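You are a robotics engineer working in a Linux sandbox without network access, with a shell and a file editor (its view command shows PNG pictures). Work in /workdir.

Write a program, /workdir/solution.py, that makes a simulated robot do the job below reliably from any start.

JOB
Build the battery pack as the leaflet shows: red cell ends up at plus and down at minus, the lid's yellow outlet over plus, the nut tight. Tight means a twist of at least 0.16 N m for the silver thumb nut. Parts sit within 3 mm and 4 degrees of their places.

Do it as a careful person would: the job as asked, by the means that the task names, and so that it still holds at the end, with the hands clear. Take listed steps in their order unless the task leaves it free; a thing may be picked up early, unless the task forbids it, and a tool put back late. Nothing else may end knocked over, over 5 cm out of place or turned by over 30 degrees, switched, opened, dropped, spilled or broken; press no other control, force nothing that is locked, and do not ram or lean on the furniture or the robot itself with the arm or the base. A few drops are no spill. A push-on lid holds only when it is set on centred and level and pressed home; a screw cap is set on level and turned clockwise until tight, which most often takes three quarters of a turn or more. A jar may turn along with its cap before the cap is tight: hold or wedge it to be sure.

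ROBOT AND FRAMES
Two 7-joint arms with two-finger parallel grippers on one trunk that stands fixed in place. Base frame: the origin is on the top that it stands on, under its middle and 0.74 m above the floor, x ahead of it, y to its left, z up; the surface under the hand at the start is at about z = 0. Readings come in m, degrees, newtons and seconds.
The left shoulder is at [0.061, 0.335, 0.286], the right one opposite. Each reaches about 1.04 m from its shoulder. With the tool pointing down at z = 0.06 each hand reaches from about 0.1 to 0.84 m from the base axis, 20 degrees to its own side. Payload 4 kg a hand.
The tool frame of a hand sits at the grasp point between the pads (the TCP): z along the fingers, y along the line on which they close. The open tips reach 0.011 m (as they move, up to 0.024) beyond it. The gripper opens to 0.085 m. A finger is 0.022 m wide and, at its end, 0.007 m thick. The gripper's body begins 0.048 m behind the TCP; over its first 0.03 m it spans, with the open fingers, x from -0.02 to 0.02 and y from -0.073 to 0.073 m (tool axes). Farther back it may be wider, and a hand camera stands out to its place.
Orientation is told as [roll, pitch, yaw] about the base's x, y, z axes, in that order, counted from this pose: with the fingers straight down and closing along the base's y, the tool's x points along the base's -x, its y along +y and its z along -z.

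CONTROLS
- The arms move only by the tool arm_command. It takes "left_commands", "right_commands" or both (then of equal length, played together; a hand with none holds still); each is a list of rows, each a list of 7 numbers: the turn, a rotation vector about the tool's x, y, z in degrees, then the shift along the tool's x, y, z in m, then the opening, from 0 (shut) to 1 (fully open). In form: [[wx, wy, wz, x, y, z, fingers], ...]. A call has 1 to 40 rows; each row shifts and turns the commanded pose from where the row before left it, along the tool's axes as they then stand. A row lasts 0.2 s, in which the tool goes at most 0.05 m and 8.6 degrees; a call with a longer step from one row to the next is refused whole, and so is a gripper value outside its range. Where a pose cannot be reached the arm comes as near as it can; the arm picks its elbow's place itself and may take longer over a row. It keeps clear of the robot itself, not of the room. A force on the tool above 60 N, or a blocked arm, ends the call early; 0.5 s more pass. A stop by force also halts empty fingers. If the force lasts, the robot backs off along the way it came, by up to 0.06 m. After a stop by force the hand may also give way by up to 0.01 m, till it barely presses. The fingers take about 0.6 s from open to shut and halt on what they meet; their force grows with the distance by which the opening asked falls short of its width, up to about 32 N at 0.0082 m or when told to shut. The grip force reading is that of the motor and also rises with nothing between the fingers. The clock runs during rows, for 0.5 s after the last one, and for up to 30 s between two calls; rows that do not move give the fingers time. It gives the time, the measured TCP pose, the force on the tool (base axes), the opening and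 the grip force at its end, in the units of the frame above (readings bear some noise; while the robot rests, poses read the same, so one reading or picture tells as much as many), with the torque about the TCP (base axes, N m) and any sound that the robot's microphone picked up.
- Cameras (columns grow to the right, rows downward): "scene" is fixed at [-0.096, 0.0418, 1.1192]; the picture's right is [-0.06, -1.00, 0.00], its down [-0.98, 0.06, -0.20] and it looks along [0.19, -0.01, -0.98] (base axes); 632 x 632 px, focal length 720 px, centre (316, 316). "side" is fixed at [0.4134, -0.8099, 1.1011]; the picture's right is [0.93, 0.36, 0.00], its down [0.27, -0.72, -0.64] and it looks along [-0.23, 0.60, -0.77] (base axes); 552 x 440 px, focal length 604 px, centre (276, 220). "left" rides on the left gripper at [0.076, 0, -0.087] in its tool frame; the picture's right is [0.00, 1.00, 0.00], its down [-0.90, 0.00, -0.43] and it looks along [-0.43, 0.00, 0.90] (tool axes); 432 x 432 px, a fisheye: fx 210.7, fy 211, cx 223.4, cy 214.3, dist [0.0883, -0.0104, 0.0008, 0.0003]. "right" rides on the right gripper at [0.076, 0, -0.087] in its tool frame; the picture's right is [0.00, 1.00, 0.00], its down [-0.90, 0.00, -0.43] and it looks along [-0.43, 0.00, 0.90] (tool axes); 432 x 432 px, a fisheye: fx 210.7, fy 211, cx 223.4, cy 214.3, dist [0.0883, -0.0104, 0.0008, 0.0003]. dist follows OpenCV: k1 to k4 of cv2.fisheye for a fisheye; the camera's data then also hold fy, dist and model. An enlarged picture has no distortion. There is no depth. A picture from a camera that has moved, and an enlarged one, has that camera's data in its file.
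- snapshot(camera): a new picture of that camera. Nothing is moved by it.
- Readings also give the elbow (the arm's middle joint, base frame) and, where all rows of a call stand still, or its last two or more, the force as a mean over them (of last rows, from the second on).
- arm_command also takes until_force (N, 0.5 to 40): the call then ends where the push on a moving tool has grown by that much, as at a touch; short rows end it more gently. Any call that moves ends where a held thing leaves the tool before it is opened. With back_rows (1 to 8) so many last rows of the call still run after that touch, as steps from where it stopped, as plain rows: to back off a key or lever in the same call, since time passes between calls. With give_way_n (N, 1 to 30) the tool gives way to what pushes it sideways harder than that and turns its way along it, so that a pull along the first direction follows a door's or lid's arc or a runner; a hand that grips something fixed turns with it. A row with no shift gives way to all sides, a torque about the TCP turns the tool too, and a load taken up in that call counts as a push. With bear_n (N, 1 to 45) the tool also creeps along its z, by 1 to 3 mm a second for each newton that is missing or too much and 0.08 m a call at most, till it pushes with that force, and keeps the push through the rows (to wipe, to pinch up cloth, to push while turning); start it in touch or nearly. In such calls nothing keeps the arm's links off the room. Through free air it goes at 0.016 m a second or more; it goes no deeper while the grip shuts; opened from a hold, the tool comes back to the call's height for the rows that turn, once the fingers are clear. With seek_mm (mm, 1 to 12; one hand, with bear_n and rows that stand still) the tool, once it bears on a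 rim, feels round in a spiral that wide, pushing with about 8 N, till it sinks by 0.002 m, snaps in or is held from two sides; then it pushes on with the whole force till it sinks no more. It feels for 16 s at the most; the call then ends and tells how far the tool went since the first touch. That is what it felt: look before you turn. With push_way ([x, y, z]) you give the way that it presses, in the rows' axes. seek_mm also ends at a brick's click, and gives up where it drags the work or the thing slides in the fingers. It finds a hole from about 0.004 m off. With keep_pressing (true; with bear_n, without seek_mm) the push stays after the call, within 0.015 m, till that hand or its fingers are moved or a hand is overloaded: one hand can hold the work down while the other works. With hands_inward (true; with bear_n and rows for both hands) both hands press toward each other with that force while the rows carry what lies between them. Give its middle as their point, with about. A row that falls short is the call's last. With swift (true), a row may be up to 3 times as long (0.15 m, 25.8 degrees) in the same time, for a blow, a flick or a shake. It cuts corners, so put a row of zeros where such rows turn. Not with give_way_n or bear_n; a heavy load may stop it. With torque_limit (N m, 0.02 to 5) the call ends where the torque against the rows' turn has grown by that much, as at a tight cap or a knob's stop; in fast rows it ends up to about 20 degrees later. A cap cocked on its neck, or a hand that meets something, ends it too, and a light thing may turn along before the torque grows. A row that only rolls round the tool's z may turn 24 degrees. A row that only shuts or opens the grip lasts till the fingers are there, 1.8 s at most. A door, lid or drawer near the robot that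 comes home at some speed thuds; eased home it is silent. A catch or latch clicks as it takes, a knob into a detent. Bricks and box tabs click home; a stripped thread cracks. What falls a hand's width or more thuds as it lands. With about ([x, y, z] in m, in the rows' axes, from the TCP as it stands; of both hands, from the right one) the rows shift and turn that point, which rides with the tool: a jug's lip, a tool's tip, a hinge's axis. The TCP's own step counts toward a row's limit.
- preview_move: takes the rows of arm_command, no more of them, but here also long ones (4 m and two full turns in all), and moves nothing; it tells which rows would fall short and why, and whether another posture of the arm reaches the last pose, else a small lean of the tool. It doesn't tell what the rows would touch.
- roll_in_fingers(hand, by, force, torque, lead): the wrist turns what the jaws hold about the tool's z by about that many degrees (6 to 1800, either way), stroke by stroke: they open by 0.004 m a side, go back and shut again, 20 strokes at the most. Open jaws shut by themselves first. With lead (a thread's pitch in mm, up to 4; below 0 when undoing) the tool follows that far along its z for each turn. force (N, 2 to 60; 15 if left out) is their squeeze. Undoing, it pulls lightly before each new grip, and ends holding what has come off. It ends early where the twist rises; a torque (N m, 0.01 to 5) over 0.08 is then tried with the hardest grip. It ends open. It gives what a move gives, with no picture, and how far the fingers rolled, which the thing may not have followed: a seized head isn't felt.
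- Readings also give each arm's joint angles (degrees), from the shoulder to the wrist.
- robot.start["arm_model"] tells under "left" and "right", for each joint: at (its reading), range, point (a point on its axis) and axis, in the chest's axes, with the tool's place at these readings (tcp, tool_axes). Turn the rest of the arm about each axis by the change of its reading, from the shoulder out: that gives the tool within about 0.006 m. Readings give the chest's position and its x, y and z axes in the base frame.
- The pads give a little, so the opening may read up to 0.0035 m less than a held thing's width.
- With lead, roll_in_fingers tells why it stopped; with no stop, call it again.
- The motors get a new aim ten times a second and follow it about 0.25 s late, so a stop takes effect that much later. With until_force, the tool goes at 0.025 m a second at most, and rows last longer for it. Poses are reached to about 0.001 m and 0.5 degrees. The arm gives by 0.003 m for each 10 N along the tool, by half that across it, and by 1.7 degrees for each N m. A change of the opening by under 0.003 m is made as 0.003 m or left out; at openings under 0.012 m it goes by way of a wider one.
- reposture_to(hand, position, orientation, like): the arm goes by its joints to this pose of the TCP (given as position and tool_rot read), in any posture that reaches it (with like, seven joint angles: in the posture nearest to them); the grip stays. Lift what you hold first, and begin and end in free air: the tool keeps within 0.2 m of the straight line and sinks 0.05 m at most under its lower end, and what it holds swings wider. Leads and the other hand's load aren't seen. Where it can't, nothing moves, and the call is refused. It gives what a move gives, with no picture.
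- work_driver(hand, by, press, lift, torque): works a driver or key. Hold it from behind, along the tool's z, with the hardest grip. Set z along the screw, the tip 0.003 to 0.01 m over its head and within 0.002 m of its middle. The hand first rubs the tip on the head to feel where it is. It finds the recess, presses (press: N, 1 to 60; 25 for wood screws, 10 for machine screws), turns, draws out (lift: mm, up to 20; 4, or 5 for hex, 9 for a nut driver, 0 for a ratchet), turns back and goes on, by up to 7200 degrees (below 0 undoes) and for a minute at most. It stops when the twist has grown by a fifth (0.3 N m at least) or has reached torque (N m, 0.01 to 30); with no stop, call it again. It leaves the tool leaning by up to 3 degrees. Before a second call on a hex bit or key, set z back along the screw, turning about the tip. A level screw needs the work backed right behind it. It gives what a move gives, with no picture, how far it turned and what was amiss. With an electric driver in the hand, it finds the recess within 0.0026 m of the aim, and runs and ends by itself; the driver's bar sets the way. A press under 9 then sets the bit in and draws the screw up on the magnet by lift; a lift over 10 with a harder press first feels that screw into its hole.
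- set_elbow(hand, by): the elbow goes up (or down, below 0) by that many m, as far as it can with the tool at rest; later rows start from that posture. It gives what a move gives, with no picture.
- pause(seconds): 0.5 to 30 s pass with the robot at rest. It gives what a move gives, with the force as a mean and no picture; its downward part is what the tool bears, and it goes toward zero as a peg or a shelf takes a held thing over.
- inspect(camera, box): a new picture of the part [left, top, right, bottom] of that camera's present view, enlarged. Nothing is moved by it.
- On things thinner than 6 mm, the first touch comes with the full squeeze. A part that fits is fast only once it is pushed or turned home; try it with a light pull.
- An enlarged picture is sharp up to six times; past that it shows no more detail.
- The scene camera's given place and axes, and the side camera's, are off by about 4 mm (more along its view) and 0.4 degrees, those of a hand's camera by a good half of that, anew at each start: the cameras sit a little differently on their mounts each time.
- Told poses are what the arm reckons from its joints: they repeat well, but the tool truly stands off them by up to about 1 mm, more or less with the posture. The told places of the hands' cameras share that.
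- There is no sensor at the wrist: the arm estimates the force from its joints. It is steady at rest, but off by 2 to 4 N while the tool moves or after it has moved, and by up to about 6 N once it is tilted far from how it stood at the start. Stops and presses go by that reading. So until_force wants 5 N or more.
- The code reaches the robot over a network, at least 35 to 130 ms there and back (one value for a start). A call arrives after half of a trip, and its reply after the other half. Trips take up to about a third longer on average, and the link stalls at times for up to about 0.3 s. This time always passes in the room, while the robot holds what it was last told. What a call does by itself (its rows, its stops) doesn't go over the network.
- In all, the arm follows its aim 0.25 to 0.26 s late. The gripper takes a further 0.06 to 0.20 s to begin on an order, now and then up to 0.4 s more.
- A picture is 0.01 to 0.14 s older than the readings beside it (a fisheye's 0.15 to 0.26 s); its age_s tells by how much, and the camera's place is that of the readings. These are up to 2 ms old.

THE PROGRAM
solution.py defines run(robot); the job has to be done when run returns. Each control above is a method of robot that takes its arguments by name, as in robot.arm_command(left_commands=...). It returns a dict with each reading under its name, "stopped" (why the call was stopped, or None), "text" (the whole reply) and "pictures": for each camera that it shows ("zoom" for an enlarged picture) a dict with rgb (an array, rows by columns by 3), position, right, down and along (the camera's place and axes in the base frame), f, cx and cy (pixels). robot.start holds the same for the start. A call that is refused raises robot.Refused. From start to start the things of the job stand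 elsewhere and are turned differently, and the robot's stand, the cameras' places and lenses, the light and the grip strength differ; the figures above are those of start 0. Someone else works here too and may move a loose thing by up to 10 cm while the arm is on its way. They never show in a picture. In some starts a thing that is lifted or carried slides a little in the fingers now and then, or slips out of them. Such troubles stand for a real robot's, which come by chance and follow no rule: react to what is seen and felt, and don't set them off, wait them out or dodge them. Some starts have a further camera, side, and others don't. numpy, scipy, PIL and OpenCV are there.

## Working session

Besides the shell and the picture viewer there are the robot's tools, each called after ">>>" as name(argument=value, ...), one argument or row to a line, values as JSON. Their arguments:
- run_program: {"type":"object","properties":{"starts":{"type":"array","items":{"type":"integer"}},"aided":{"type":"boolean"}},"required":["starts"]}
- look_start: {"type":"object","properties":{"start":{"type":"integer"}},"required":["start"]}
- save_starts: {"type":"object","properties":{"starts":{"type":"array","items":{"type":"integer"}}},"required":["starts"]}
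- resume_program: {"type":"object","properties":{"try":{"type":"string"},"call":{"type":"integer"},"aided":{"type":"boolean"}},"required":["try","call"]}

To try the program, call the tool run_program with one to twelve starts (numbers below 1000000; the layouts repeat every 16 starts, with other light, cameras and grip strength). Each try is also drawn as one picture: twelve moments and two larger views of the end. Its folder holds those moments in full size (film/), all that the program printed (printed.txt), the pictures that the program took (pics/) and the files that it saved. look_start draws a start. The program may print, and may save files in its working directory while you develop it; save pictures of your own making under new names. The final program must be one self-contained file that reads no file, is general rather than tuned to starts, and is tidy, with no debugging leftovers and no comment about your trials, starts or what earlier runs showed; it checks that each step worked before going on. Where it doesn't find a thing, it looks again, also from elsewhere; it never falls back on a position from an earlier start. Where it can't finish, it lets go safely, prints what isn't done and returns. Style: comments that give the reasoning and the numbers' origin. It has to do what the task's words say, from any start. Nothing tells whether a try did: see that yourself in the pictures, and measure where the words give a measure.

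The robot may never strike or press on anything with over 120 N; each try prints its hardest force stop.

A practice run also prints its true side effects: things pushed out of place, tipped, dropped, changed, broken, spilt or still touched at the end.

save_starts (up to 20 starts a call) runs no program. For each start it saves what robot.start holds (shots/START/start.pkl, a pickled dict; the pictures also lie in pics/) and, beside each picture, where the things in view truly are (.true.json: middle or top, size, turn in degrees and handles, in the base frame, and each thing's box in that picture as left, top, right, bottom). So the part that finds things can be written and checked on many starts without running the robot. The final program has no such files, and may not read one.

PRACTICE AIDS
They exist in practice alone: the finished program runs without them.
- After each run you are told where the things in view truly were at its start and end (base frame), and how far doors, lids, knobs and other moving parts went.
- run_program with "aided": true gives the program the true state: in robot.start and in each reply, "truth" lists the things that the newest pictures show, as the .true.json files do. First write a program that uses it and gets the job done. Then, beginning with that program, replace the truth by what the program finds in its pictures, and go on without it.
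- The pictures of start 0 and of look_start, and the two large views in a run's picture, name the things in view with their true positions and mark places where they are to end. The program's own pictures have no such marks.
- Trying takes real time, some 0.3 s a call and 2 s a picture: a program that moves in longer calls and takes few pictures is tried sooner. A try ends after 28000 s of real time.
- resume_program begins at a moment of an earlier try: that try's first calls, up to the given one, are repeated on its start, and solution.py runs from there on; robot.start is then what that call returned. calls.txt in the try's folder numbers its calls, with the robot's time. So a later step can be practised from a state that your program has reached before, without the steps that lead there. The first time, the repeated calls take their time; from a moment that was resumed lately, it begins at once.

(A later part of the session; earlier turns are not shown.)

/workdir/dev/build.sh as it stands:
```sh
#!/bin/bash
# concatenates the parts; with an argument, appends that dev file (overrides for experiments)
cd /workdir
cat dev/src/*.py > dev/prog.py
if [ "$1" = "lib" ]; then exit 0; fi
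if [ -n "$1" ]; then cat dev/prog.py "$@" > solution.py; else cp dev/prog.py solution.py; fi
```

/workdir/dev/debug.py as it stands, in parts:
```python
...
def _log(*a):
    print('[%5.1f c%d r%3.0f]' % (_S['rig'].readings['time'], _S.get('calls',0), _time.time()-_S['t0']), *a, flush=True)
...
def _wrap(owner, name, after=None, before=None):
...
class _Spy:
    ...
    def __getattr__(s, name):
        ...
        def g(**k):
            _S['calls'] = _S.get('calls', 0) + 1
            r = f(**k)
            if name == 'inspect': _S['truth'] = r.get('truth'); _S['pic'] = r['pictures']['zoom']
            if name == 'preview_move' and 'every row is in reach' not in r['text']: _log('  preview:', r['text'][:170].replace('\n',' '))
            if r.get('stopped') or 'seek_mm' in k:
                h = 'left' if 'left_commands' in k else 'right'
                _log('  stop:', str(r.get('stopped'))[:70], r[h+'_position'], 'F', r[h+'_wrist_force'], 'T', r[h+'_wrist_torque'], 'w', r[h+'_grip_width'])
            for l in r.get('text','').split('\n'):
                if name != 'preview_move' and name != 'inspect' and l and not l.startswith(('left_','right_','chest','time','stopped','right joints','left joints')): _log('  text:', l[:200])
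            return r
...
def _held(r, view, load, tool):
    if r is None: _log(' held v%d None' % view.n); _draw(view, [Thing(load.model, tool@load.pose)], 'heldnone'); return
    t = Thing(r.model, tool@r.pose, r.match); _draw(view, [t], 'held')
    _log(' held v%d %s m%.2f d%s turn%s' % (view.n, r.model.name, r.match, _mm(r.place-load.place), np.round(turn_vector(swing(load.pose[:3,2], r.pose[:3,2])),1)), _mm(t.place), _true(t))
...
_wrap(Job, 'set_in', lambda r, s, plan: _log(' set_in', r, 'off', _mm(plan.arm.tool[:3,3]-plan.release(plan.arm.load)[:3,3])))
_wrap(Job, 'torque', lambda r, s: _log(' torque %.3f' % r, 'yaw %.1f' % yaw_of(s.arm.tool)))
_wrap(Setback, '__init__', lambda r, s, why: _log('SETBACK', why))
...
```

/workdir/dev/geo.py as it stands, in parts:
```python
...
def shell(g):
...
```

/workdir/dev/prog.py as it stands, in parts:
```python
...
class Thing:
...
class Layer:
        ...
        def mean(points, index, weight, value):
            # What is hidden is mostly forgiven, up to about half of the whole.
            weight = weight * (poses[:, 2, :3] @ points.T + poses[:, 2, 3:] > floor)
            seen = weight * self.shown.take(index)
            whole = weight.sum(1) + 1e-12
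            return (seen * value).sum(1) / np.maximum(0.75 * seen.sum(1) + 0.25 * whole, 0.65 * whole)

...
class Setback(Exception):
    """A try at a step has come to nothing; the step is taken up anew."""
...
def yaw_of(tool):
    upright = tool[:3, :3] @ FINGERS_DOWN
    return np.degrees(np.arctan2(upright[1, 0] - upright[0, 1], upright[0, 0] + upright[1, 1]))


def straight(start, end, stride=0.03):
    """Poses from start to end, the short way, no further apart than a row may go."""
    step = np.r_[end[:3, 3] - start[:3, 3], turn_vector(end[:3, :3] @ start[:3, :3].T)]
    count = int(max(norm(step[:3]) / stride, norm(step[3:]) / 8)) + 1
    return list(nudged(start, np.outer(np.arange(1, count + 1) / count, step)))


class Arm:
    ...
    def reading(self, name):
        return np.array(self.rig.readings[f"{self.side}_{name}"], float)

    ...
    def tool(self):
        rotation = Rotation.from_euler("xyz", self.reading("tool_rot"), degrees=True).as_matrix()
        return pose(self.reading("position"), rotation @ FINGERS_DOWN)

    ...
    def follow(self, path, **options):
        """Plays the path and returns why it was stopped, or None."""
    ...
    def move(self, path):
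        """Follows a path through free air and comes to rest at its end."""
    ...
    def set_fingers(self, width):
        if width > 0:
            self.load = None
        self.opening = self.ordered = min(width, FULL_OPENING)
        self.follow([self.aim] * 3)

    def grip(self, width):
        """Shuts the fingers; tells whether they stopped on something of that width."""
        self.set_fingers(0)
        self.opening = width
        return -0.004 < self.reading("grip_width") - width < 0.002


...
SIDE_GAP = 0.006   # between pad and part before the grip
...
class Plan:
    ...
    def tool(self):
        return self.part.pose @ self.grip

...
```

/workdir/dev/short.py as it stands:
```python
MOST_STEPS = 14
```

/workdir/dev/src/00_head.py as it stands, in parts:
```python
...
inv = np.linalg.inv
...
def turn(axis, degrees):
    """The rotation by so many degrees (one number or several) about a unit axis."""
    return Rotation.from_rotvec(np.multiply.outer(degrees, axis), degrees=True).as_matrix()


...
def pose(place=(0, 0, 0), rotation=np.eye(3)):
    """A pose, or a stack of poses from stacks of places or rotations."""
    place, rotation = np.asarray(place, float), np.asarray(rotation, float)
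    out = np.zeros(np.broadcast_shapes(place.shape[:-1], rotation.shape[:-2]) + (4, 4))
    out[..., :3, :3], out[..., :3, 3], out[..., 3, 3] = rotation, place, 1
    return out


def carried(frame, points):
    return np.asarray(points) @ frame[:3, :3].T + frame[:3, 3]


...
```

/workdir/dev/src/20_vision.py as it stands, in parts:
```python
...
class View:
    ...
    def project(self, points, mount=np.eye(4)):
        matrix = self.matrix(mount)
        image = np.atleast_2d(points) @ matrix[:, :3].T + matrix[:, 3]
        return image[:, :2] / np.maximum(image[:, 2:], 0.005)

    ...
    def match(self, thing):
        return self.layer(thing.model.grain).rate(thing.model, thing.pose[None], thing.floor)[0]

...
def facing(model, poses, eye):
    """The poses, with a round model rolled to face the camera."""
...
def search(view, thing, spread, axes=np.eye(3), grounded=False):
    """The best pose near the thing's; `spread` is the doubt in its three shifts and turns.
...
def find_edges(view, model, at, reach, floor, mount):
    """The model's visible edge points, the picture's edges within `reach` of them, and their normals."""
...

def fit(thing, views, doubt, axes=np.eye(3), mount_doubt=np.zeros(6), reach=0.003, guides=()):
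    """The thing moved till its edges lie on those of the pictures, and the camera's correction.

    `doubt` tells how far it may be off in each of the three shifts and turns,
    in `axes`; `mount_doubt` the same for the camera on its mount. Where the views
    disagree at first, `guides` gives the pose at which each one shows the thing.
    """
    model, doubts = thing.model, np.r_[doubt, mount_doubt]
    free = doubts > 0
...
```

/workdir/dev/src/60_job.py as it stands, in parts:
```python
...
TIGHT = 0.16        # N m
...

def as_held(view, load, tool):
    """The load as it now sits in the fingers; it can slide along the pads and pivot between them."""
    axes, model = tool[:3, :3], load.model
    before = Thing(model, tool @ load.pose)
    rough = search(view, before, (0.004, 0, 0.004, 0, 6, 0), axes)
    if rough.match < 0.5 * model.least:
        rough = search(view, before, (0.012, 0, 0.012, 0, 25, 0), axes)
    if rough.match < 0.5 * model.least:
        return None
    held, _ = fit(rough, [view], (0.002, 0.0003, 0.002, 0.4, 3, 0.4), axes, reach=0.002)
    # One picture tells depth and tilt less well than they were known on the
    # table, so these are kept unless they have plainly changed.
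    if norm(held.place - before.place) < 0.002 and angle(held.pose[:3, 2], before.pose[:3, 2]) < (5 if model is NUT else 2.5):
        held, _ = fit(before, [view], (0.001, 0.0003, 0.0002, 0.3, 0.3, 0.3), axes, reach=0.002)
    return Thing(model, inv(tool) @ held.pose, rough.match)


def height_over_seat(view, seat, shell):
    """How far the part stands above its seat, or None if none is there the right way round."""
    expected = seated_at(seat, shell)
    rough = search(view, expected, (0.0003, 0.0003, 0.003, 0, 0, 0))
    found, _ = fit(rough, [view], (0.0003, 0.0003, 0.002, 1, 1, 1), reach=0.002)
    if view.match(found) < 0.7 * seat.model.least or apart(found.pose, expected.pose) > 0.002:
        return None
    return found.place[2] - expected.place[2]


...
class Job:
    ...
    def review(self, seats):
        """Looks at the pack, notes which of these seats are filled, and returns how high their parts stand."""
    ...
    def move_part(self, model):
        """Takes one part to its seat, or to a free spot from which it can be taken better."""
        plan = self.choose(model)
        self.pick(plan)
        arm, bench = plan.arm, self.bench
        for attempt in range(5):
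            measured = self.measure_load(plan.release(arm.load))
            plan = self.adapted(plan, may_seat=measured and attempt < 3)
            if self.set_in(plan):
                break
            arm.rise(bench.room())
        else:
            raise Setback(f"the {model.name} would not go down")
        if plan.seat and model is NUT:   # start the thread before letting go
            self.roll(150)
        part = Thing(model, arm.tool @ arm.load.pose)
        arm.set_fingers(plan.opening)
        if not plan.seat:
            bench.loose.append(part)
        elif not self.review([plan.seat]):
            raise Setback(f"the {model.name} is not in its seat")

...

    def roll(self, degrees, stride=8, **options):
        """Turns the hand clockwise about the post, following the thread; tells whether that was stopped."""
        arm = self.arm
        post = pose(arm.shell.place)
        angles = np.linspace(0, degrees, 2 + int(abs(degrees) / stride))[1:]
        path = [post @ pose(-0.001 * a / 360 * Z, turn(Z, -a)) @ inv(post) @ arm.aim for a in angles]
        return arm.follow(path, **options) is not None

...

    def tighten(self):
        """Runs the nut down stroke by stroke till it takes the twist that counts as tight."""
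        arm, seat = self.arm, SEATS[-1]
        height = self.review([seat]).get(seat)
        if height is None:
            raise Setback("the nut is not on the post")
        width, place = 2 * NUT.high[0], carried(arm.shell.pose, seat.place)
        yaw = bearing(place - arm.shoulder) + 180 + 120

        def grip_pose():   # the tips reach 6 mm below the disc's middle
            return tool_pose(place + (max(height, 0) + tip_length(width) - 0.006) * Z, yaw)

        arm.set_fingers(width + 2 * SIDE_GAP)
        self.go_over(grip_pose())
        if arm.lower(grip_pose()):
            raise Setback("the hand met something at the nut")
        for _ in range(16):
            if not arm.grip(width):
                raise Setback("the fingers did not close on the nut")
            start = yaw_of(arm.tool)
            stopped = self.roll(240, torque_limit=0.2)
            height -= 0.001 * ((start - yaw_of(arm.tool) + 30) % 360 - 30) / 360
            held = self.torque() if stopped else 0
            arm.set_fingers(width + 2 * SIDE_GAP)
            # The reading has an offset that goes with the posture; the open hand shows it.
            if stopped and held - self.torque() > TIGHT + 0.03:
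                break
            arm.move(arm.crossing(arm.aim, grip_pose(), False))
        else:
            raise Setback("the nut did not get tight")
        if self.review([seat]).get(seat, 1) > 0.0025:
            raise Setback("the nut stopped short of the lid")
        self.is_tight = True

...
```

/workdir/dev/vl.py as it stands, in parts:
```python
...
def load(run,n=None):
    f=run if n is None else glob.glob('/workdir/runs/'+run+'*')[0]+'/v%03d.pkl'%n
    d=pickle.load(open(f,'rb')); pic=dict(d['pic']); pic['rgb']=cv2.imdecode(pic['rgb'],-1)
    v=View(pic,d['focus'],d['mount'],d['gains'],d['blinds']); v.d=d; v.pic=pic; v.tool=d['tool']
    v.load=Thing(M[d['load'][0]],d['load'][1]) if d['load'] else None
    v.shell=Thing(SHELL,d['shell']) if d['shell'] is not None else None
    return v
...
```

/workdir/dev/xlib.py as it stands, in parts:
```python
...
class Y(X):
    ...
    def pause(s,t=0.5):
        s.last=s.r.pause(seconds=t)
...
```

```bash
cd /workdir; sed -n 314,322p runs/013_start0/calls.txt; cat > solution.py <<'E'
import numpy as np
def run(robot):
    st={'l':robot.start}
    def cmd(rows,**k):
        st['l']=r=robot.arm_command(right_commands=[[float(v) for v in x] for x in rows],**k); return r
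    def nut():
        r=robot.snapshot(camera='right'); return [(t['yaw'],t['foot_top_z'][0]) for t in r['truth'] if 'nut' in t['name']]
    def T(n=3):
        v=[st['l']['right_wrist_torque'][2]]
        for i in range(n): v.append(robot.pause(seconds=.5)['right_wrist_torque'][2])
        return v
    def roll(a,stride,g=0,**k):
        n=int(np.ceil(abs(a)/stride)); return cmd([[0,0,a/n,0,0,0,g]]*n,**k)
    def fing(g): cmd([[0,0,0,0,0,0,g]]*2)
    print(st['l']['right_tool_rot'],st['l']['right_grip_width'],st['l']['right_grasp_force'],nut())
    roll(45,8); print('45',T(),nut())
    for i in range(12):
        r=roll(3,2); print(r['right_tool_rot'][2],T(2),nut(),r['right_grip_width'],r['right_grasp_force'],r['right_wrist_force'])
    fing(.43); print('open',T(),nut())
    for k in (3,5,8,12,20,3,5,8,12,20):
        roll(-k,8,.43); fing(0); a=T(1); roll(k,2); b=T(); w=st['l']['right_grip_width']; fing(.43); c=T()
        print(k,a,b,c,'twist %.2f first %.2f'%(np.mean(b)-np.mean(c),b[0]-np.mean(c)),w,nut())
    for g in (.27,.26,.24,.22):
        k=10; roll(-k,8,.43); fing(g); a=T(1); roll(k,2,g); b=T(); w=st['l']['right_grasp_force']; fing(.43); c=T()
        print(g,a,b,c,'twist %.2f first %.2f'%(np.mean(b)-np.mean(c),b[0]-np.mean(c)),w,nut())
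    try: cmd([[0,0,-24,0,0,.00007,.43]]); print('lead ok')
    except Exception as e: print(e)
    try: cmd([[0.1,0,-23,0.0003,0,.00007,.43]]); print('off ok')
    except Exception as e: print(e)
E
```

```text
314 613.6 s arm_command
315 615.0 s arm_command
316 623.0 s arm_command
317 624.4 s arm_command
318 631.8 s arm_command
319 633.3 s arm_command
320 637.7 s arm_command
321 638.7 s pause
322 639.8 s pause
```

>>> resume_program(
  try="013_start0",
  call=319,
  aided=true,
)

```text
start 0: the program ran to its end; ended at 862 s after 229 calls; force stops 0; side effects: none; picture: runs/014_start0/film.png
truly, at the start (base frame, m): green cell middle [0.386, 0.208, 0.035], turned 85.0 degrees; green cell middle [0.254, 0.226, 0.041], turned 96.0 degrees; green cell middle [0.264, 0.135, 0.041], turned 96.0 degrees; green cell middle [0.269, 0.089, 0.041], turned 96.0 degrees; blue cell spacer middle [0.075, -0.165, 0.006], turned -108.0 degrees; black contact lid middle [0.288, -0.185, 0.011], turned -60.0 degrees; silver thumb nut middle [0.045, 0.177, 0.008], turned -47.0 degrees; leaflet middle [0.504, -0.046, 0.133], turned -94.0 degrees; leaflet middle [0.488, 0.64, 0.133], turned -90.0 degrees; white pack shell middle [0.199, 0.02, 0.049], turned -90.0 degrees; wooden cell rack middle [0.261, 0.157, 0.015], turned -84.0 degrees
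truly, at the end (base frame, m): green cell middle [0.199, 0.003, 0.043], turned 18.0 degrees; green cell middle [0.199, 0.038, 0.043], turned 35.0 degrees; green cell middle [0.199, 0.062, 0.043], turned 67.0 degrees; green cell middle [0.199, -0.022, 0.043], turned 78.0 degrees; blue cell spacer middle [0.199, 0.02, 0.062], turned -91.0 degrees; black contact lid middle [0.199, 0.02, 0.083], turned -90.0 degrees; silver thumb nut middle [0.199, 0.02, 0.094], turned -87.0 degrees; white pack shell middle [0.199, 0.02, 0.049], turned -90.0 degrees; wooden cell rack middle [0.261, 0.157, 0.015], turned -84.0 degrees; leaflet middle [0.504, -0.046, 0.133], turned -94.0 degrees; leaflet middle [0.488, 0.64, 0.133], turned -90.0 degrees; wound stator middle [0.179, 0.53, 0.016], turned -90.0 degrees; ball bearing middle [0.274, 0.86, 0.024], turned -90.0 degrees
 -0.1] [(-36.0, 0.086)]
-38.5 [0.04, 0.0, 0.01] [(-39.0, 0.086)] 0.0249 32.0 [-0.2, 1.1, 1.8]
-41.5 [0.0, -0.03, -0.03] [(-42.0, 0.086)] 0.0249 32.1 [0.0, 0.6, 1.6]
-44.6 [0.01, -0.01, -0.02] [(-45.0, 0.086)] 0.0249 31.8 [1.2, -0.5, 0.4]
-47.7 [0.07, 0.03, 0.03] [(-48.0, 0.086)] 0.0249 31.9 [0.2, 0.4, 2.0]
-50.6 [0.15, 0.07, 0.06] [(-51.0, 0.086)] 0.0249 31.4 [0.6, 0.4, 0.8]
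-53.7 [0.15, 0.1, 0.09] [(-54.0, 0.086)] 0.0249 31.8 [2.1, 0.6, 1.3]
-56.4 [0.25, 0.19, 0.18] [(-57.0, 0.086)] 0.0249 32.0 [0.5, -0.4, 0.1]
-59.4 [0.23, 0.15, 0.14] [(-60.0, 0.086)] 0.0249 32.3 [-0.6, 1.2, 0.8]
-62.3 [0.34, 0.26, 0.25] [(-63.0, 0.086)] 0.0249 31.1 [0.2, 0.8, 0.2]
-65.3 [0.31, 0.21, 0.2] [(-66.0, 0.086)] 0.0249 32.2 [1.4, 0.4, 1.5]
-68.3 [0.33, 0.21, 0.19] [(-67.0, 0.086)] 0.0249 31.0 [-1.3, -0.4, 1.0]
-71.4 [0.17, 0.12, 0.11] [(-68.0, 0.086)] 0.0249 32.3 [1.0, -1.3, 1.0]
open [0.04, 0.04, 0.05, 0.04] [(-68.0, 0.086)]
3 [-0.08, -0.07] [0.06, -0.05, -0.06, -0.07] [-0.13, -0.14, -0.13, -0.13] twist 0.10 first 0.19 0.0249 [(-68.0, 0.086)]
5 [-0.09, -0.08] [0.16, 0.12, 0.08, 0.06] [-0.02, -0.02, -0.02, -0.02] twist 0.12 first 0.18 0.0249 [(-70.0, 0.086)]
8 [0.1, 0.11] [0.24, 0.16, 0.15, 0.14] [0.03, 0.03, 0.03, 0.03] twist 0.14 first 0.21 0.0249 [(-77.0, 0.086)]
12 [-0.02, -0.02] [0.3, 0.16, 0.12, 0.11] [-0.01, 0.0, 0.0, 0.0] twist 0.17 first 0.30 0.0244 [(-83.0, 0.086)]
20 [0.07, 0.07] [0.35, 0.23, 0.2, 0.19] [0.08, 0.08, 0.08, 0.07] twist 0.16 first 0.27 0.0244 [(-84.0, 0.086)]
3 [0.15, 0.15] [0.3, 0.23, 0.21, 0.2] [0.1, 0.1, 0.1, 0.1] twist 0.13 first 0.20 0.0244 [(-85.0, 0.086)]
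5 [0.07, 0.06] [0.27, 0.16, 0.15, 0.14] [0.03, 0.03, 0.03, 0.03] twist 0.15 first 0.24 0.0244 [(-85.0, 0.086)]
8 [0.05, 0.05] [0.36, 0.29, 0.26, 0.26] [0.13, 0.13, 0.13, 0.13] twist 0.16 first 0.23 0.0241 [(-86.0, 0.086)]
12 [0.03, 0.04] [0.1, 0.03, 0.01, -0.01] [-0.11, -0.1, -0.1, -0.1] twist 0.14 first 0.20 0.0241 [(-86.0, 0.086)]
20 [0.18, 0.19] [0.22, 0.16, 0.15, 0.14] [0.03, 0.04, 0.03, 0.03] twist 0.14 first 0.19 0.0241 [(-87.0, 0.086)]
0.27 [0.18, 0.19] [0.23, 0.22, 0.21, 0.2] [0.1, 0.1, 0.1, 0.1] twist 0.12 first 0.13 18.6 [(-87.0, 0.086)]
0.26 [0.02, 0.02] [0.22, 0.07, 0.07, 0.07] [0.03, 0.03, 0.03, 0.03] twist 0.08 first 0.19 16.1 [(-87.0, 0.086)]
0.24 [0.15, 0.15] [0.36, 0.3, 0.28, 0.28] [0.18, 0.18, 0.18, 0.18] twist 0.12 first 0.18 16.5 [(-87.0, 0.086)]
0.22 [0.03, 0.03] [0.08, 0.06, 0.05, 0.05] [-0.05, -0.05, -0.05, -0.05] twist 0.11 first 0.13 17.0 [(-87.0, 0.086)]
lead ok
off ok
```

```bash
cd /workdir; python3 - <<'E'
p='dev/src/20_vision.py'; s=open(p).read()
s=s.replace('''def fit(thing, views,''','''def snugness(view, thing):
    """How many of the thing's edge points lie within about 0.25 mm of an edge in the picture."""
    at = facing(thing.model, thing.pose, view.eye)
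    points, pixels, across = find_edges(view, thing.model, at, 0.0005, thing.floor, np.eye(4))
    error = ((view.project(carried(at, points)) - pixels) * across).sum(1) * view.pixel
    return np.exp(-(error / 0.00025) ** 2).sum()


def fit(thing, views,''')
open(p,'w').write(s)
p='dev/src/60_job.py'; s=open(p).read()
a=s.index('def as_held'); b=s.index('def height_over_seat')
s=s[:a]+'''def as_held(view, load, tool):
    """The load as it now sits in the fingers; it can slide along the pads and pivot between them."""
    axes, model = tool[:3, :3], load.model
    before = Thing(model, tool @ load.pose)
    kept, _ = fit(before, [view], (0.001, 0.0005, 0.0002, 0.3, 0.3, 0.3), axes, reach=0.002)
    guesses = [before] + [search(view, before, (slide, 0, slide, 0, 2000 * slide, 0), axes)
                          for slide in (0.0015, 0.003, 0.005, 0.008, 0.012)]
    slid = [fit(guess, [view], (0.004, 0.0005, 0.004, 0.4, 6, 0.4), axes)[0] for guess in guesses]
    # One picture tells depth and tilt less well than they were known on the
    # table, so these are kept unless a change fits plainly better.
    held = max([kept, *slid], key=lambda thing: snugness(view, thing) * (1.2 if thing is kept else 1))
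    return Thing(model, inv(tool) @ held.pose) if view.match(held) > 0.5 * model.least else None


'''+s[b:]
a=s.index('    def roll(self'); b=s.index('    def tighten(self')
s=s[:a]+'''    def roll(self, degrees, stride, **options):
        """Turns the hand clockwise about the post, following the thread; tells whether that was stopped."""
        arm = self.arm
        post = pose(arm.shell.place)
        angles = np.linspace(0, degrees, 2 + int(abs(degrees) / stride))[1:]
        path = [post @ pose(-0.001 * a / 360 * Z, turn(Z, -a)) @ inv(post) @ arm.aim for a in angles]
        return arm.follow(path, **options) is not None

    def stroke(self, width):
        """Grips the nut, turns it and lets go; returns the turn made and the twist that it bore at the end."""
        arm = self.arm
        if not arm.grip(width):
            raise Setback("the fingers did not close on the nut")
        start = yaw_of(arm.tool)
        if self.roll(240, 23, torque_limit=0.2):
            # The hand gives way after a stop, so the twist is built up again, slowly.
            self.roll(15, 2)
        held = arm.reading("wrist_torque")[2]
        arm.set_fingers(width + 2 * SIDE_GAP)
        # The reading has an offset that changes with each move; the open hand shows it.
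        return (start - yaw_of(arm.tool) + 30) % 360 - 30, held - arm.reading("wrist_torque")[2]

'''+s[b:]
a=s.index('        for _ in range(16):'); b=s.index('        if self.review([seat]).get(seat, 1)')
s=s[:a]+'''        proofs = 0
        for _ in range(24):
            turned, twist = self.stroke(width)
            height -= 0.001 * turned / 360
            proofs += twist > TIGHT + 0.02
            if proofs == 2:
                break
            self.roll(-turned, 23)
            arm.move(straight(arm.aim, grip_pose()))
        else:
            raise Setback("the nut did not get tight")
'''+s[b:]
s=s.replace("self.roll(150)","self.roll(150, 8)")
s=s.replace("view.match(found) < 0.7 * seat.model.least","view.match(found) < 0.45 * seat.model.least")
open(p,'w').write(s)
p='dev/debug.py'; s=open(p).read()
s=s.replace('''_wrap(Job, 'torque', lambda r, s: _log(' torque %.3f' % r, 'yaw %.1f' % yaw_of(s.arm.tool)))''','''_wrap(Job, 'stroke', lambda r, s, w: _log(' stroke %.0f twist %.2f' % r))''')
s=s.replace("t = Thing(r.model, tool@r.pose, r.match); _draw","t = Thing(r.model, tool@r.pose); t.match = r.match = view.match(t); _draw")
s=s.replace("_log('  stop:', str(r.get('stopped'))[:70],","_log('  stop:', str(r.get('stopped')).replace('stopped in ','').replace('on the tool changed by as much as was asked; the commanded pose now lies on the row','')[:50],")
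open(p,'w').write(s)
E
echo "MOST_STEPS = 20" > dev/short.py; dev/build.sh dev/debug.py dev/short.py; python3 -c "import solution"
```

```text
(no output)
```

>>> run_program(
  starts=[2,5,6,13],
  aided=true,
)

```text
start 2: the program ran to its end; ended at 607 s after 357 calls; force stops 0; side effects: none; picture: runs/015_start2/film.png
truly, at the start (base frame, m): green cell middle [0.405, 0.171, 0.035], turned -155.0 degrees; green cell middle [0.311, 0.184, 0.041], turned 89.0 degrees; green cell middle [0.374, 0.115, 0.035], turned -95.0 degrees; green cell middle [0.309, 0.046, 0.041], turned 89.0 degrees; blue cell spacer middle [0.163, -0.211, 0.006], turned -60.0 degrees; black contact lid middle [0.396, -0.216, 0.011], turned -7.0 degrees; silver thumb nut middle [0.171, 0.001, 0.008], turned 111.0 degrees; leaflet middle [0.575, -0.004, 0.133], turned -88.0 degrees; wooden cell rack middle [0.31, 0.115, 0.015], turned -91.0 degrees; white pack shell middle [0.299, -0.08, 0.049], turned -90.0 degrees; wound stator middle [0.279, 0.43, 0.016], turned -90.0 degrees; leaflet middle [0.587, 0.54, 0.133], turned -90.0 degrees
truly, at the end (base frame, m): green cell middle [0.299, -0.097, 0.043], turned -126.0 degrees; green cell middle [0.299, -0.122, 0.043], turned 179.0 degrees; green cell middle [0.299, -0.038, 0.043], turned -27.0 degrees; green cell middle [0.299, -0.062, 0.043], turned 102.0 degrees; blue cell spacer middle [0.299, -0.08, 0.062], turned -90.0 degrees; black contact lid middle [0.3, -0.08, 0.083], turned -90.0 degrees; silver thumb nut middle [0.299, -0.08, 0.094], turned 95.0 degrees; wound stator middle [0.279, 0.43, 0.016], turned -90.0 degrees; red motor bell middle [0.279, 0.75, 0.024], turned -70.0 degrees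; ball bearing middle [0.374, 0.76, 0.024], turned -90.0 degrees; leaflet middle [0.587, 0.54, 0.133], turned -90.0 degrees; gold shaft nut middle [0.374, 0.81, 0.028], turned 90.0 degrees; bearing peg board middle [0.374, 0.81, 0.013], turned -90.0 degrees
 ] turn[ 0.1 -0.1 -0. ] [345.9 -60.4 119.3] | true [0.345, -0.061, 0.117] tilt 1 yaw 165.0
[398.9 c246 r165]   stop: row 3 (right hand): the force 's line, as far alon [0.2996, -0.0799, 0.1199] F [-0.6, -0.2, 0.3] T [-0.03, -0.02, -0.09] w 0.024
[400.5 c246 r165]  set_in True off [ 0.7  0.1 -0.1]
[411.2 c253 r172]  seat v50 nut h=5.6 m0.73 | true [0.299, -0.079, 0.099] tilt 0 yaw 15.0
[413.4 c256 r173]  seat v51 nut h=5.2 m0.70 | true [0.299, -0.079, 0.099] tilt 0 yaw 15.0
[430.7 c264 r181]  stroke 240 twist 0.03
[437.2 c268 r186]   stop: row 4 (right hand): the torque grew by the amount  [0.2993, -0.0805, 0.117] F [0.5, 0.3, 0.0] T [0.02, 0.09, 0.09] w 0.0248
[443.1 c270 r188]  stroke 88 twist 0.02
[452.4 c275 r194]  stroke 240 twist 0.07
[464.3 c280 r201]  stroke 240 twist -0.02
[475.4 c285 r207]  stroke 240 twist 0.10
[487.8 c290 r217]  stroke 240 twist 0.07
[499.0 c295 r226]  stroke 240 twist 0.00
[510.2 c300 r235]  stroke 240 twist -0.11
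[523.5 c305 r245]  stroke 240 twist -0.08
[529.7 c309 r248]   stop: row 3 (right hand): the torque grew by the amount  [0.2994, -0.0797, 0.113] F [-0.5, 0.3, 0.0] T [0.03, -0.15, -0.11] w 0.024
[534.7 c311 r251]  stroke 59 twist 0.20
[540.2 c316 r254]   stop: row 2 (right hand): the torque grew by the amount  [0.2988, -0.0799, 0.1125] F [0.7, 0.1, 0.4] T [-0.01, 0.24, -0.13] w 0.024
[544.9 c318 r258]  stroke 29 twist 0.14
[548.8 c322 r260]   stop: row 2 (right hand): the torque grew by the amount  [0.299, -0.0802, 0.113] F [0.2, 0.5, 0.5] T [0.1, 0.23, -0.24] w 0.0244
[554.6 c324 r264]  stroke 21 twist 0.17
[559.5 c329 r267]   stop: row 2 (right hand): the torque grew by the amount  [0.2991, -0.0797, 0.1123] F [-1.2, -0.5, 0.2] T [0.14, -0.16, 0.02] w 0.0244
[565.6 c331 r270]  stroke 38 twist 0.16
[569.3 c335 r272]   stop: row 2 (right hand): the torque grew by the amount  [0.2986, -0.0804, 0.1129] F [-1.3, -0.5, -0.9] T [-0.08, 0.03, -0.11] w 0.0248
[575.1 c337 r276]  stroke 17 twist 0.11
[578.8 c341 r278]   stop: row 2 (right hand): the torque grew by the amount  [0.2999, -0.0802, 0.1132] F [-2.1, 0.5, 0.1] T [0.04, -0.19, -0.21] w 0.0244
[584.7 c343 r282]  stroke 22 twist 0.17
[588.3 c347 r284]   stop: row 2 (right hand): the torque grew by the amount  [0.2991, -0.08, 0.113] F [-0.1, -1.4, -0.4] T [0.25, -0.14, -0.06] w 0.024
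[594.6 c349 r288]  stroke 38 twist 0.26
[599.5 c354 r290]  seat v52 nut h=-0.2 m0.76 | true [0.299, -0.08, 0.094] tilt 0 yaw 95.0
The pack is built and the nut is tight.
[607.2 c357 r292] END

start 5: the program ran to its end; ended at 880 s after 494 calls; force stops 0; side effects: none; picture: runs/015_start5/film.png
truly, at the start (base frame, m): green cell middle [0.279, 0.223, 0.035], turned 145.0 degrees; green cell middle [0.374, 0.072, 0.041], turned 89.0 degrees; green cell middle [0.311, 0.166, 0.035], turned 104.0 degrees; green cell middle [0.371, -0.066, 0.041], turned 89.0 degrees; blue cell spacer middle [0.311, -0.299, 0.006], turned -89.0 degrees; black contact lid middle [0.361, -0.164, 0.011], turned 72.0 degrees; silver thumb nut middle [0.212, 0.018, 0.008], turned -73.0 degrees; leaflet middle [0.602, -0.206, 0.133], turned -84.0 degrees; white pack shell middle [0.299, -0.08, 0.049], turned -90.0 degrees; leaflet middle [0.588, 0.54, 0.133], turned -90.0 degrees; wooden cell rack middle [0.373, 0.003, 0.015], turned -91.0 degrees; wound stator middle [0.279, 0.43, 0.016], turned -90.0 degrees
truly, at the end (base frame, m): green cell middle [0.3, -0.038, 0.043], turned 171.0 degrees; green cell middle [0.299, -0.122, 0.043], turned 107.0 degrees; green cell middle [0.299, -0.098, 0.043], turned -21.0 degrees; green cell middle [0.299, -0.063, 0.043], turned -122.0 degrees; blue cell spacer middle [0.299, -0.08, 0.062], turned -90.0 degrees; black contact lid middle [0.3, -0.08, 0.083], turned -90.0 degrees; silver thumb nut middle [0.299, -0.08, 0.094], turned -73.0 degrees; wound stator middle [0.279, 0.43, 0.016], turned -90.0 degrees; red motor bell middle [0.279, 0.75, 0.024], turned -70.0 degrees; ball bearing middle [0.374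, 0.76, 0.024], turned -90.0 degrees; leaflet middle [0.588, 0.54, 0.133], turned -90.0 degrees; gold shaft nut middle [0.374, 0.81, 0.028], turned 90.0 degrees; bearing peg board middle [0.374, 0.81, 0.013], turned -90.0 degrees; ball bearing middle [0.374, 0.86, 0.024], turned -90.0 degrees
note v71 n0.94(211,18,10) complete
[664.8 c386 r273]  refined v71 nut m0.94 [212.1  18.3  10.6] up[0. 0. 1.] b-59.9 | true [0.212, 0.018, 0.008] tilt 0 yaw -73.0
[664.8 c387 r273] PLAN left nut left=0 pick yaw 120 lean 0 tw 4 z 28.2 -> [299.7 -80.  102.5] yaw -180 lean 0 tw 60
[681.0 c396 r279]  picked w 0.024 N 23.4 q [ 29.1  27.  -46.5 118.2  27.   45.9 -32.1]
[684.6 c399 r282]  held v73 nut m0.84 d[-0.4  0.1 -0.1] turn[ 0. -0. -0.] [280.5 -33.8 118.5] | true [0.281, -0.033, 0.117] tilt 1 yaw -14.0
[687.3 c402 r284]   stop: row 3 (left hand): the force 's line, as far along [0.2998, -0.0804, 0.119] F [-0.4, -2.6, 2.5] T [0.51, -0.1, -0.01] w 0.024
[689.0 c402 r284]  set_in True off [-0.  -0.5 -1.3]
[700.6 c409 r292]  seat v74 nut h=6.0 m0.95 | true [0.299, -0.08, 0.099] tilt 0 yaw -164.0
[703.1 c412 r293]  seat v75 nut h=5.9 m0.95 | true [0.299, -0.08, 0.099] tilt 0 yaw -164.0
[721.0 c419 r303]  stroke 240 twist -0.06
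[735.5 c424 r313]  stroke 240 twist 0.00
[749.9 c429 r322]  stroke 240 twist 0.06
[756.9 c433 r326]   stop: row 3 (left hand): the torque grew by the amount a [0.2995, -0.0798, 0.1174] F [-1.5, -1.9, -0.1] T [0.42, -0.46, -0.21] w 0.024
[762.2 c435 r329]  stroke 64 twist 0.02
[772.4 c440 r337]  stroke 240 twist -0.02
[785.8 c445 r348]  stroke 240 twist -0.06
[792.8 c449 r353]   stop: row 3 (left hand): the torque grew by the amount a [0.2993, -0.0799, 0.1154] F [1.2, -2.3, 0.1] T [0.45, -0.04, 0.07] w 0.024
[798.0 c451 r358]  stroke 64 twist -0.03
[808.1 c456 r369]  stroke 240 twist -0.02
[814.8 c460 r375]   stop: row 4 (left hand): the torque grew by the amount a [0.2996, -0.0798, 0.115] F [-1.8, -2.1, -0.4] T [0.2, -0.3, -0.11] w 0.024
[820.5 c462 r380]  stroke 76 twist 0.04
[825.3 c466 r384]   stop: row 2 (left hand): the torque grew by the amount a [0.2993, -0.0799, 0.1154] F [0.3, -1.5, -0.4] T [0.31, -0.04, -0.07] w 0.0248
[830.4 c468 r389]  stroke 38 twist 0.00
[839.8 c473 r399]  stroke 240 twist 0.10
[846.7 c477 r407]   stop: row 7 (left hand): the torque grew by the amount a [0.2991, -0.0796, 0.1139] F [-0.8, -2.9, -1.0] T [0.32, 0.07, -0.06] w 0.0244
[854.0 c479 r410]  stroke 142 twist 0.28
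[859.6 c483 r414]   stop: row 2 (left hand): the torque grew by the amount a [0.2996, -0.0793, 0.1138] F [0.3, -3.2, -0.1] T [0.74, 0.0, -0.04] w 0.0244
[864.6 c485 r417]  stroke 39 twist 0.20
[870.1 c490 r421]  seat v76 nut h=-0.2 m0.67 | true [0.299, -0.08, 0.094] tilt 0 yaw -73.0
The pack is built and the nut is tight.
[879.8 c494 r423] END

start 6: the program ran to its end; ended at 491 s after 302 calls; force stops 0; side effects: none; picture: runs/015_start6/film.png
truly, at the start (base frame, m): green cell middle [0.366, -0.44, 0.041], turned 105.0 degrees; green cell middle [0.354, -0.395, 0.041], turned 105.0 degrees; green cell middle [0.37, -0.335, 0.035], turned -103.0 degrees; green cell middle [0.39, -0.528, 0.041], turned 105.0 degrees; blue cell spacer middle [0.338, -0.658, 0.006], turned -119.0 degrees; black contact lid middle [0.41, -0.834, 0.011], turned -44.0 degrees; silver thumb nut middle [0.223, -0.387, 0.008], turned -2.0 degrees; leaflet middle [0.538, 0.09, 0.133], turned -90.0 degrees; wound stator middle [0.229, -0.02, 0.016], turned -90.0 degrees; white pack shell middle [0.249, -0.53, 0.049], turned -90.0 degrees; ball bearing middle [0.324, 0.31, 0.024], turned -90.0 degrees; red motor bell middle [0.229, 0.3, 0.024], turned -70.0 degrees; wooden cell rack middle [0.372, -0.462, 0.015], turned -75.0 degrees; gold shaft nut middle [0.324, 0.36, 0.028], turned 90.0 degrees
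truly, at the end (base frame, m): green cell middle [0.25, -0.488, 0.043], turned 21.0 degrees; green cell middle [0.249, -0.512, 0.043], turned 68.0 degrees; green cell middle [0.249, -0.547, 0.043], turned 134.0 degrees; green cell middle [0.249, -0.572, 0.043], turned 55.0 degrees; blue cell spacer middle [0.249, -0.53, 0.062], turned -90.0 degrees; black contact lid middle [0.249, -0.53, 0.083], turned -90.0 degrees; silver thumb nut middle [0.249, -0.53, 0.094], turned -51.0 degrees; wound stator middle [0.229, -0.02, 0.016], turned -90.0 degrees; ball bearing middle [0.324, 0.41, 0.024], turned -90.0 degrees; gold shaft nut middle [0.324, 0.36, 0.028], turned 90.0 degrees; bearing peg board middle [0.324, 0.36, 0.013], turned -90.0 degrees; leaflet middle [0.538, 0.09, 0.133], turned -90.0 degrees; ball bearing middle [0.324, 0.31, 0.024], turned -90.0 degrees; spring clamp middle [0.531, 0.639, 0.013], turned 125.0 degrees; red motor bell middle [0.229, 0.3, 0.024], turned -70.0 degrees
t m0.72 d[-0.3 -0.   0. ] turn[-0.   0.1  0. ] [ 287.5 -776.1  119. ] | true [0.288, -0.777, 0.117] tilt 2 yaw -73.0
[288.0 c195 r125]   stop: row 12 (right hand): the force 's line, as far alo [0.2704, -0.7333, 0.0265] F [1.3, 3.5, 2.1] T [-0.55, 0.3, 0.26] w 0.0245
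[293.4 c195 r125]  set_in True off [ 0.1  0.1 -0.7]
[301.9 c201 r128]  note v38 n0.94(268,-731,10) complete
[301.9 c201 r128]  refined v38 nut m0.94 [ 268.7 -731.2   10.5] up[0. 0. 1.] b-80.2 | true [0.269, -0.731, 0.008] tilt 0 yaw -73.0
[301.9 c202 r129] PLAN right nut left=0 pick yaw 115 lean 0 tw -3 z 28.2 -> [ 248.7 -530.   102.5] yaw -150 lean 0 tw 76
[316.9 c211 r133]  picked w 0.0245 N 44.3 q [-41.   32.7  32.2 100.8 -21.2  52.7  17.3]
[321.1 c214 r136]  held v40 nut m0.85 d[-0.8 -0.1 -0.1] turn[-0.  0.  0.] [ 229.1 -484.4  118.5] | true [0.23, -0.484, 0.117] tilt 0 yaw 21.0
[323.6 c217 r138]   stop: row 3 (right hand): the force 's line, as far alon [0.2493, -0.5298, 0.1193] F [0.5, 0.2, 2.2] T [-0.01, -0.09, 0.13] w 0.0245
[325.2 c217 r138]  set_in True off [ 0.1 -0.1 -0.8]
[335.9 c224 r145]  seat v41 nut h=5.4 m0.96 | true [0.249, -0.53, 0.099] tilt 0 yaw -129.0
[338.1 c227 r146]  seat v42 nut h=5.1 m0.96 | true [0.249, -0.53, 0.099] tilt 0 yaw -129.0
[356.0 c235 r154]  stroke 240 twist 0.02
[362.4 c239 r158]   stop: row 3 (right hand): the torque grew by the amount  [0.2489, -0.5298, 0.1182] F [0.3, 0.5, -0.8] T [-0.07, -0.1, -0.11] w 0.0248
[367.2 c241 r159]  stroke 56 twist 0.02
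[376.8 c246 r166]  stroke 240 twist 0.00
[388.4 c251 r173]  stroke 240 twist -0.12
[394.9 c255 r177]   stop: row 2 (right hand): the torque grew by the amount  [0.2489, -0.5302, 0.1172] F [0.8, 1.0, -0.2] T [-0.07, 0.13, 0.02] w 0.0245
[399.9 c257 r179]  stroke 46 twist 0.01
[409.6 c262 r185]  stroke 240 twist -0.21
[422.1 c267 r195]  stroke 240 twist 0.02
[435.2 c272 r206]  stroke 240 twist 0.01
[447.4 c277 r217]  stroke 240 twist 0.03
[459.2 c282 r226]  stroke 240 twist 0.14
[465.7 c286 r229]   stop: row 2 (right hand): the torque grew by the amount  [0.2489, -0.5297, 0.1136] F [0.8, 2.4, -1.0] T [-0.36, -0.05, 0.07] w 0.0248
[470.7 c288 r231]  stroke 42 twist 0.26
[474.7 c292 r234]   stop: row 2 (right hand): the torque grew by the amount  [0.2493, -0.5295, 0.114] F [0.6, 0.8, 0.4] T [-0.11, 0.0, -0.22] w 0.0241
[479.2 c294 r236]  stroke 23 twist 0.42
[484.1 c299 r238]  seat v43 nut h=-1.4 m0.74 | true [0.249, -0.53, 0.094] tilt 0 yaw -51.0
The pack is built and the nut is tight.
[490.7 c302 r239] END

start 13: the program ran to its end; ended at 514 s after 310 calls; force stops 0; side effects: none; picture: runs/015_start13/film.png
truly, at the start (base frame, m): green cell middle [0.144, 0.108, 0.035], turned -31.0 degrees; green cell middle [0.325, 0.18, 0.041], turned 99.0 degrees; green cell middle [0.34, 0.089, 0.041], turned 99.0 degrees; green cell middle [0.347, 0.044, 0.041], turned 99.0 degrees; blue cell spacer middle [0.166, -0.164, 0.006], turned -101.0 degrees; black contact lid middle [0.413, -0.225, 0.011], turned -68.0 degrees; silver thumb nut middle [0.23, 0.072, 0.008], turned -132.0 degrees; leaflet middle [0.618, -0.164, 0.133], turned -95.0 degrees; wooden cell rack middle [0.336, 0.112, 0.015], turned -81.0 degrees; white pack shell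 middle [0.299, -0.08, 0.049], turned -90.0 degrees; wound stator middle [0.279, 0.43, 0.016], turned -90.0 degrees
truly, at the end (base frame, m): green cell middle [0.299, -0.097, 0.043], turned -25.0 degrees; green cell middle [0.299, -0.062, 0.043], turned 104.0 degrees; green cell middle [0.299, -0.038, 0.043], turned 115.0 degrees; green cell middle [0.299, -0.122, 0.043], turned 114.0 degrees; blue cell spacer middle [0.299, -0.08, 0.062], turned -90.0 degrees; black contact lid middle [0.299, -0.08, 0.083], turned -90.0 degrees; silver thumb nut middle [0.299, -0.08, 0.094], turned -111.0 degrees; wound stator middle [0.279, 0.43, 0.016], turned -90.0 degrees; red motor bell middle [0.279, 0.75, 0.024], turned -70.0 degrees; ball bearing middle [0.374, 0.76, 0.024], turned -90.0 degrees; leaflet middle [0.588, 0.54, 0.133], turned -90.0 degrees; gold shaft nut middle [0.374, 0.81, 0.028], turned 90.0 degrees; bearing peg board middle [0.374, 0.81, 0.013], turned -90.0 degrees; ball bearing middle [0.374, 0.86, 0.024], turned -90.0 degrees
126.2  -3.5  38.3   6.2]
[321.6 c208 r130]  held v41 nut m0.75 d[-1.3  0.5 -0.1] turn[-0.  0. -0.] [276.5 -34.8 118.6] | true [0.278, -0.034, 0.117] tilt 0 yaw -74.0
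[324.2 c211 r132]   stop: row 3 (left hand): the force 's line, as far along [0.2984, -0.0802, 0.1195] F [-0.3, -0.2, 1.7] T [-0.09, -0.18, 0.03] w 0.024
[325.8 c211 r132]  set_in True off [ 0.5  0.4 -0.5]
[336.8 c218 r138]  seat v42 nut h=5.1 m0.93 | true [0.299, -0.08, 0.099] tilt 0 yaw 136.0
[339.0 c221 r139]  seat v43 nut h=5.9 m0.91 | true [0.299, -0.08, 0.099] tilt 0 yaw 136.0
[355.7 c228 r148]  stroke 240 twist -0.04
[362.1 c232 r151]   stop: row 4 (left hand): the torque grew by the amount a [0.2977, -0.0806, 0.1189] F [0.4, -0.8, 0.3] T [0.03, 0.19, -0.1] w 0.024
[367.1 c234 r153]  stroke 68 twist 0.03
[371.4 c238 r160]   stop: row 8 (left hand): the torque grew by the amount a [0.2982, -0.08, 0.1183] F [0.3, 1.2, 1.2] T [0.08, 0.07, 0.03] w 0.0243
[379.3 c240 r162]  stroke 162 twist 0.02
[384.9 c244 r165]   stop: row 3 (left hand): the torque grew by the amount a [0.2968, -0.0806, 0.1188] F [-0.2, -0.6, 0.9] T [0.08, -0.11, 0.12] w 0.0248
[390.0 c246 r168]  stroke 63 twist 0.01
[394.4 c250 r171]   stop: row 3 (left hand): the torque grew by the amount a [0.2968, -0.0806, 0.1179] F [0.2, -0.7, 2.0] T [0.16, -0.18, 0.03] w 0.0248
[399.5 c252 r173]  stroke 65 twist 0.04
[404.0 c256 r175]   stop: row 3 (left hand): the torque grew by the amount a [0.2972, -0.0813, 0.1182] F [-0.4, -0.5, 1.2] T [-0.07, 0.04, 0.07] w 0.0248
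[408.6 c258 r178]  stroke 39 twist 0.00
[417.6 c263 r184]  stroke 240 twist -0.03
[429.4 c268 r191]  stroke 240 twist -0.01
[441.9 c273 r201]  stroke 241 twist 0.03
[453.7 c278 r211]  stroke 240 twist 0.06
[467.4 c283 r224]  stroke 240 twist -0.03
[474.1 c287 r230]   stop: row 4 (left hand): the torque grew by the amount a [0.2972, -0.0807, 0.1137] F [0.0, 0.6, 0.1] T [-0.03, -0.06, -0.01] w 0.024
[479.8 c289 r234]  stroke 82 twist -0.02
[484.4 c293 r239]   stop: row 6 (left hand): the torque grew by the amount a [0.2976, -0.0807, 0.1145] F [-0.4, -0.6, 0.7] T [0.19, 0.04, -0.01] w 0.0243
[490.0 c295 r241]  stroke 107 twist 0.23
[495.0 c299 r243]   stop: row 2 (left hand): the torque grew by the amount a [0.2985, -0.0807, 0.1135] F [-0.7, 0.5, 1.0] T [0.04, -0.19, -0.11] w 0.024
[499.7 c301 r246]  stroke 40 twist 0.29
[504.8 c306 r248]  seat v44 nut h=-0.2 m0.68 | true [0.299, -0.08, 0.094] tilt 0 yaw -111.0
The pack is built and the nut is tight.
[514.2 c310 r250] END
```

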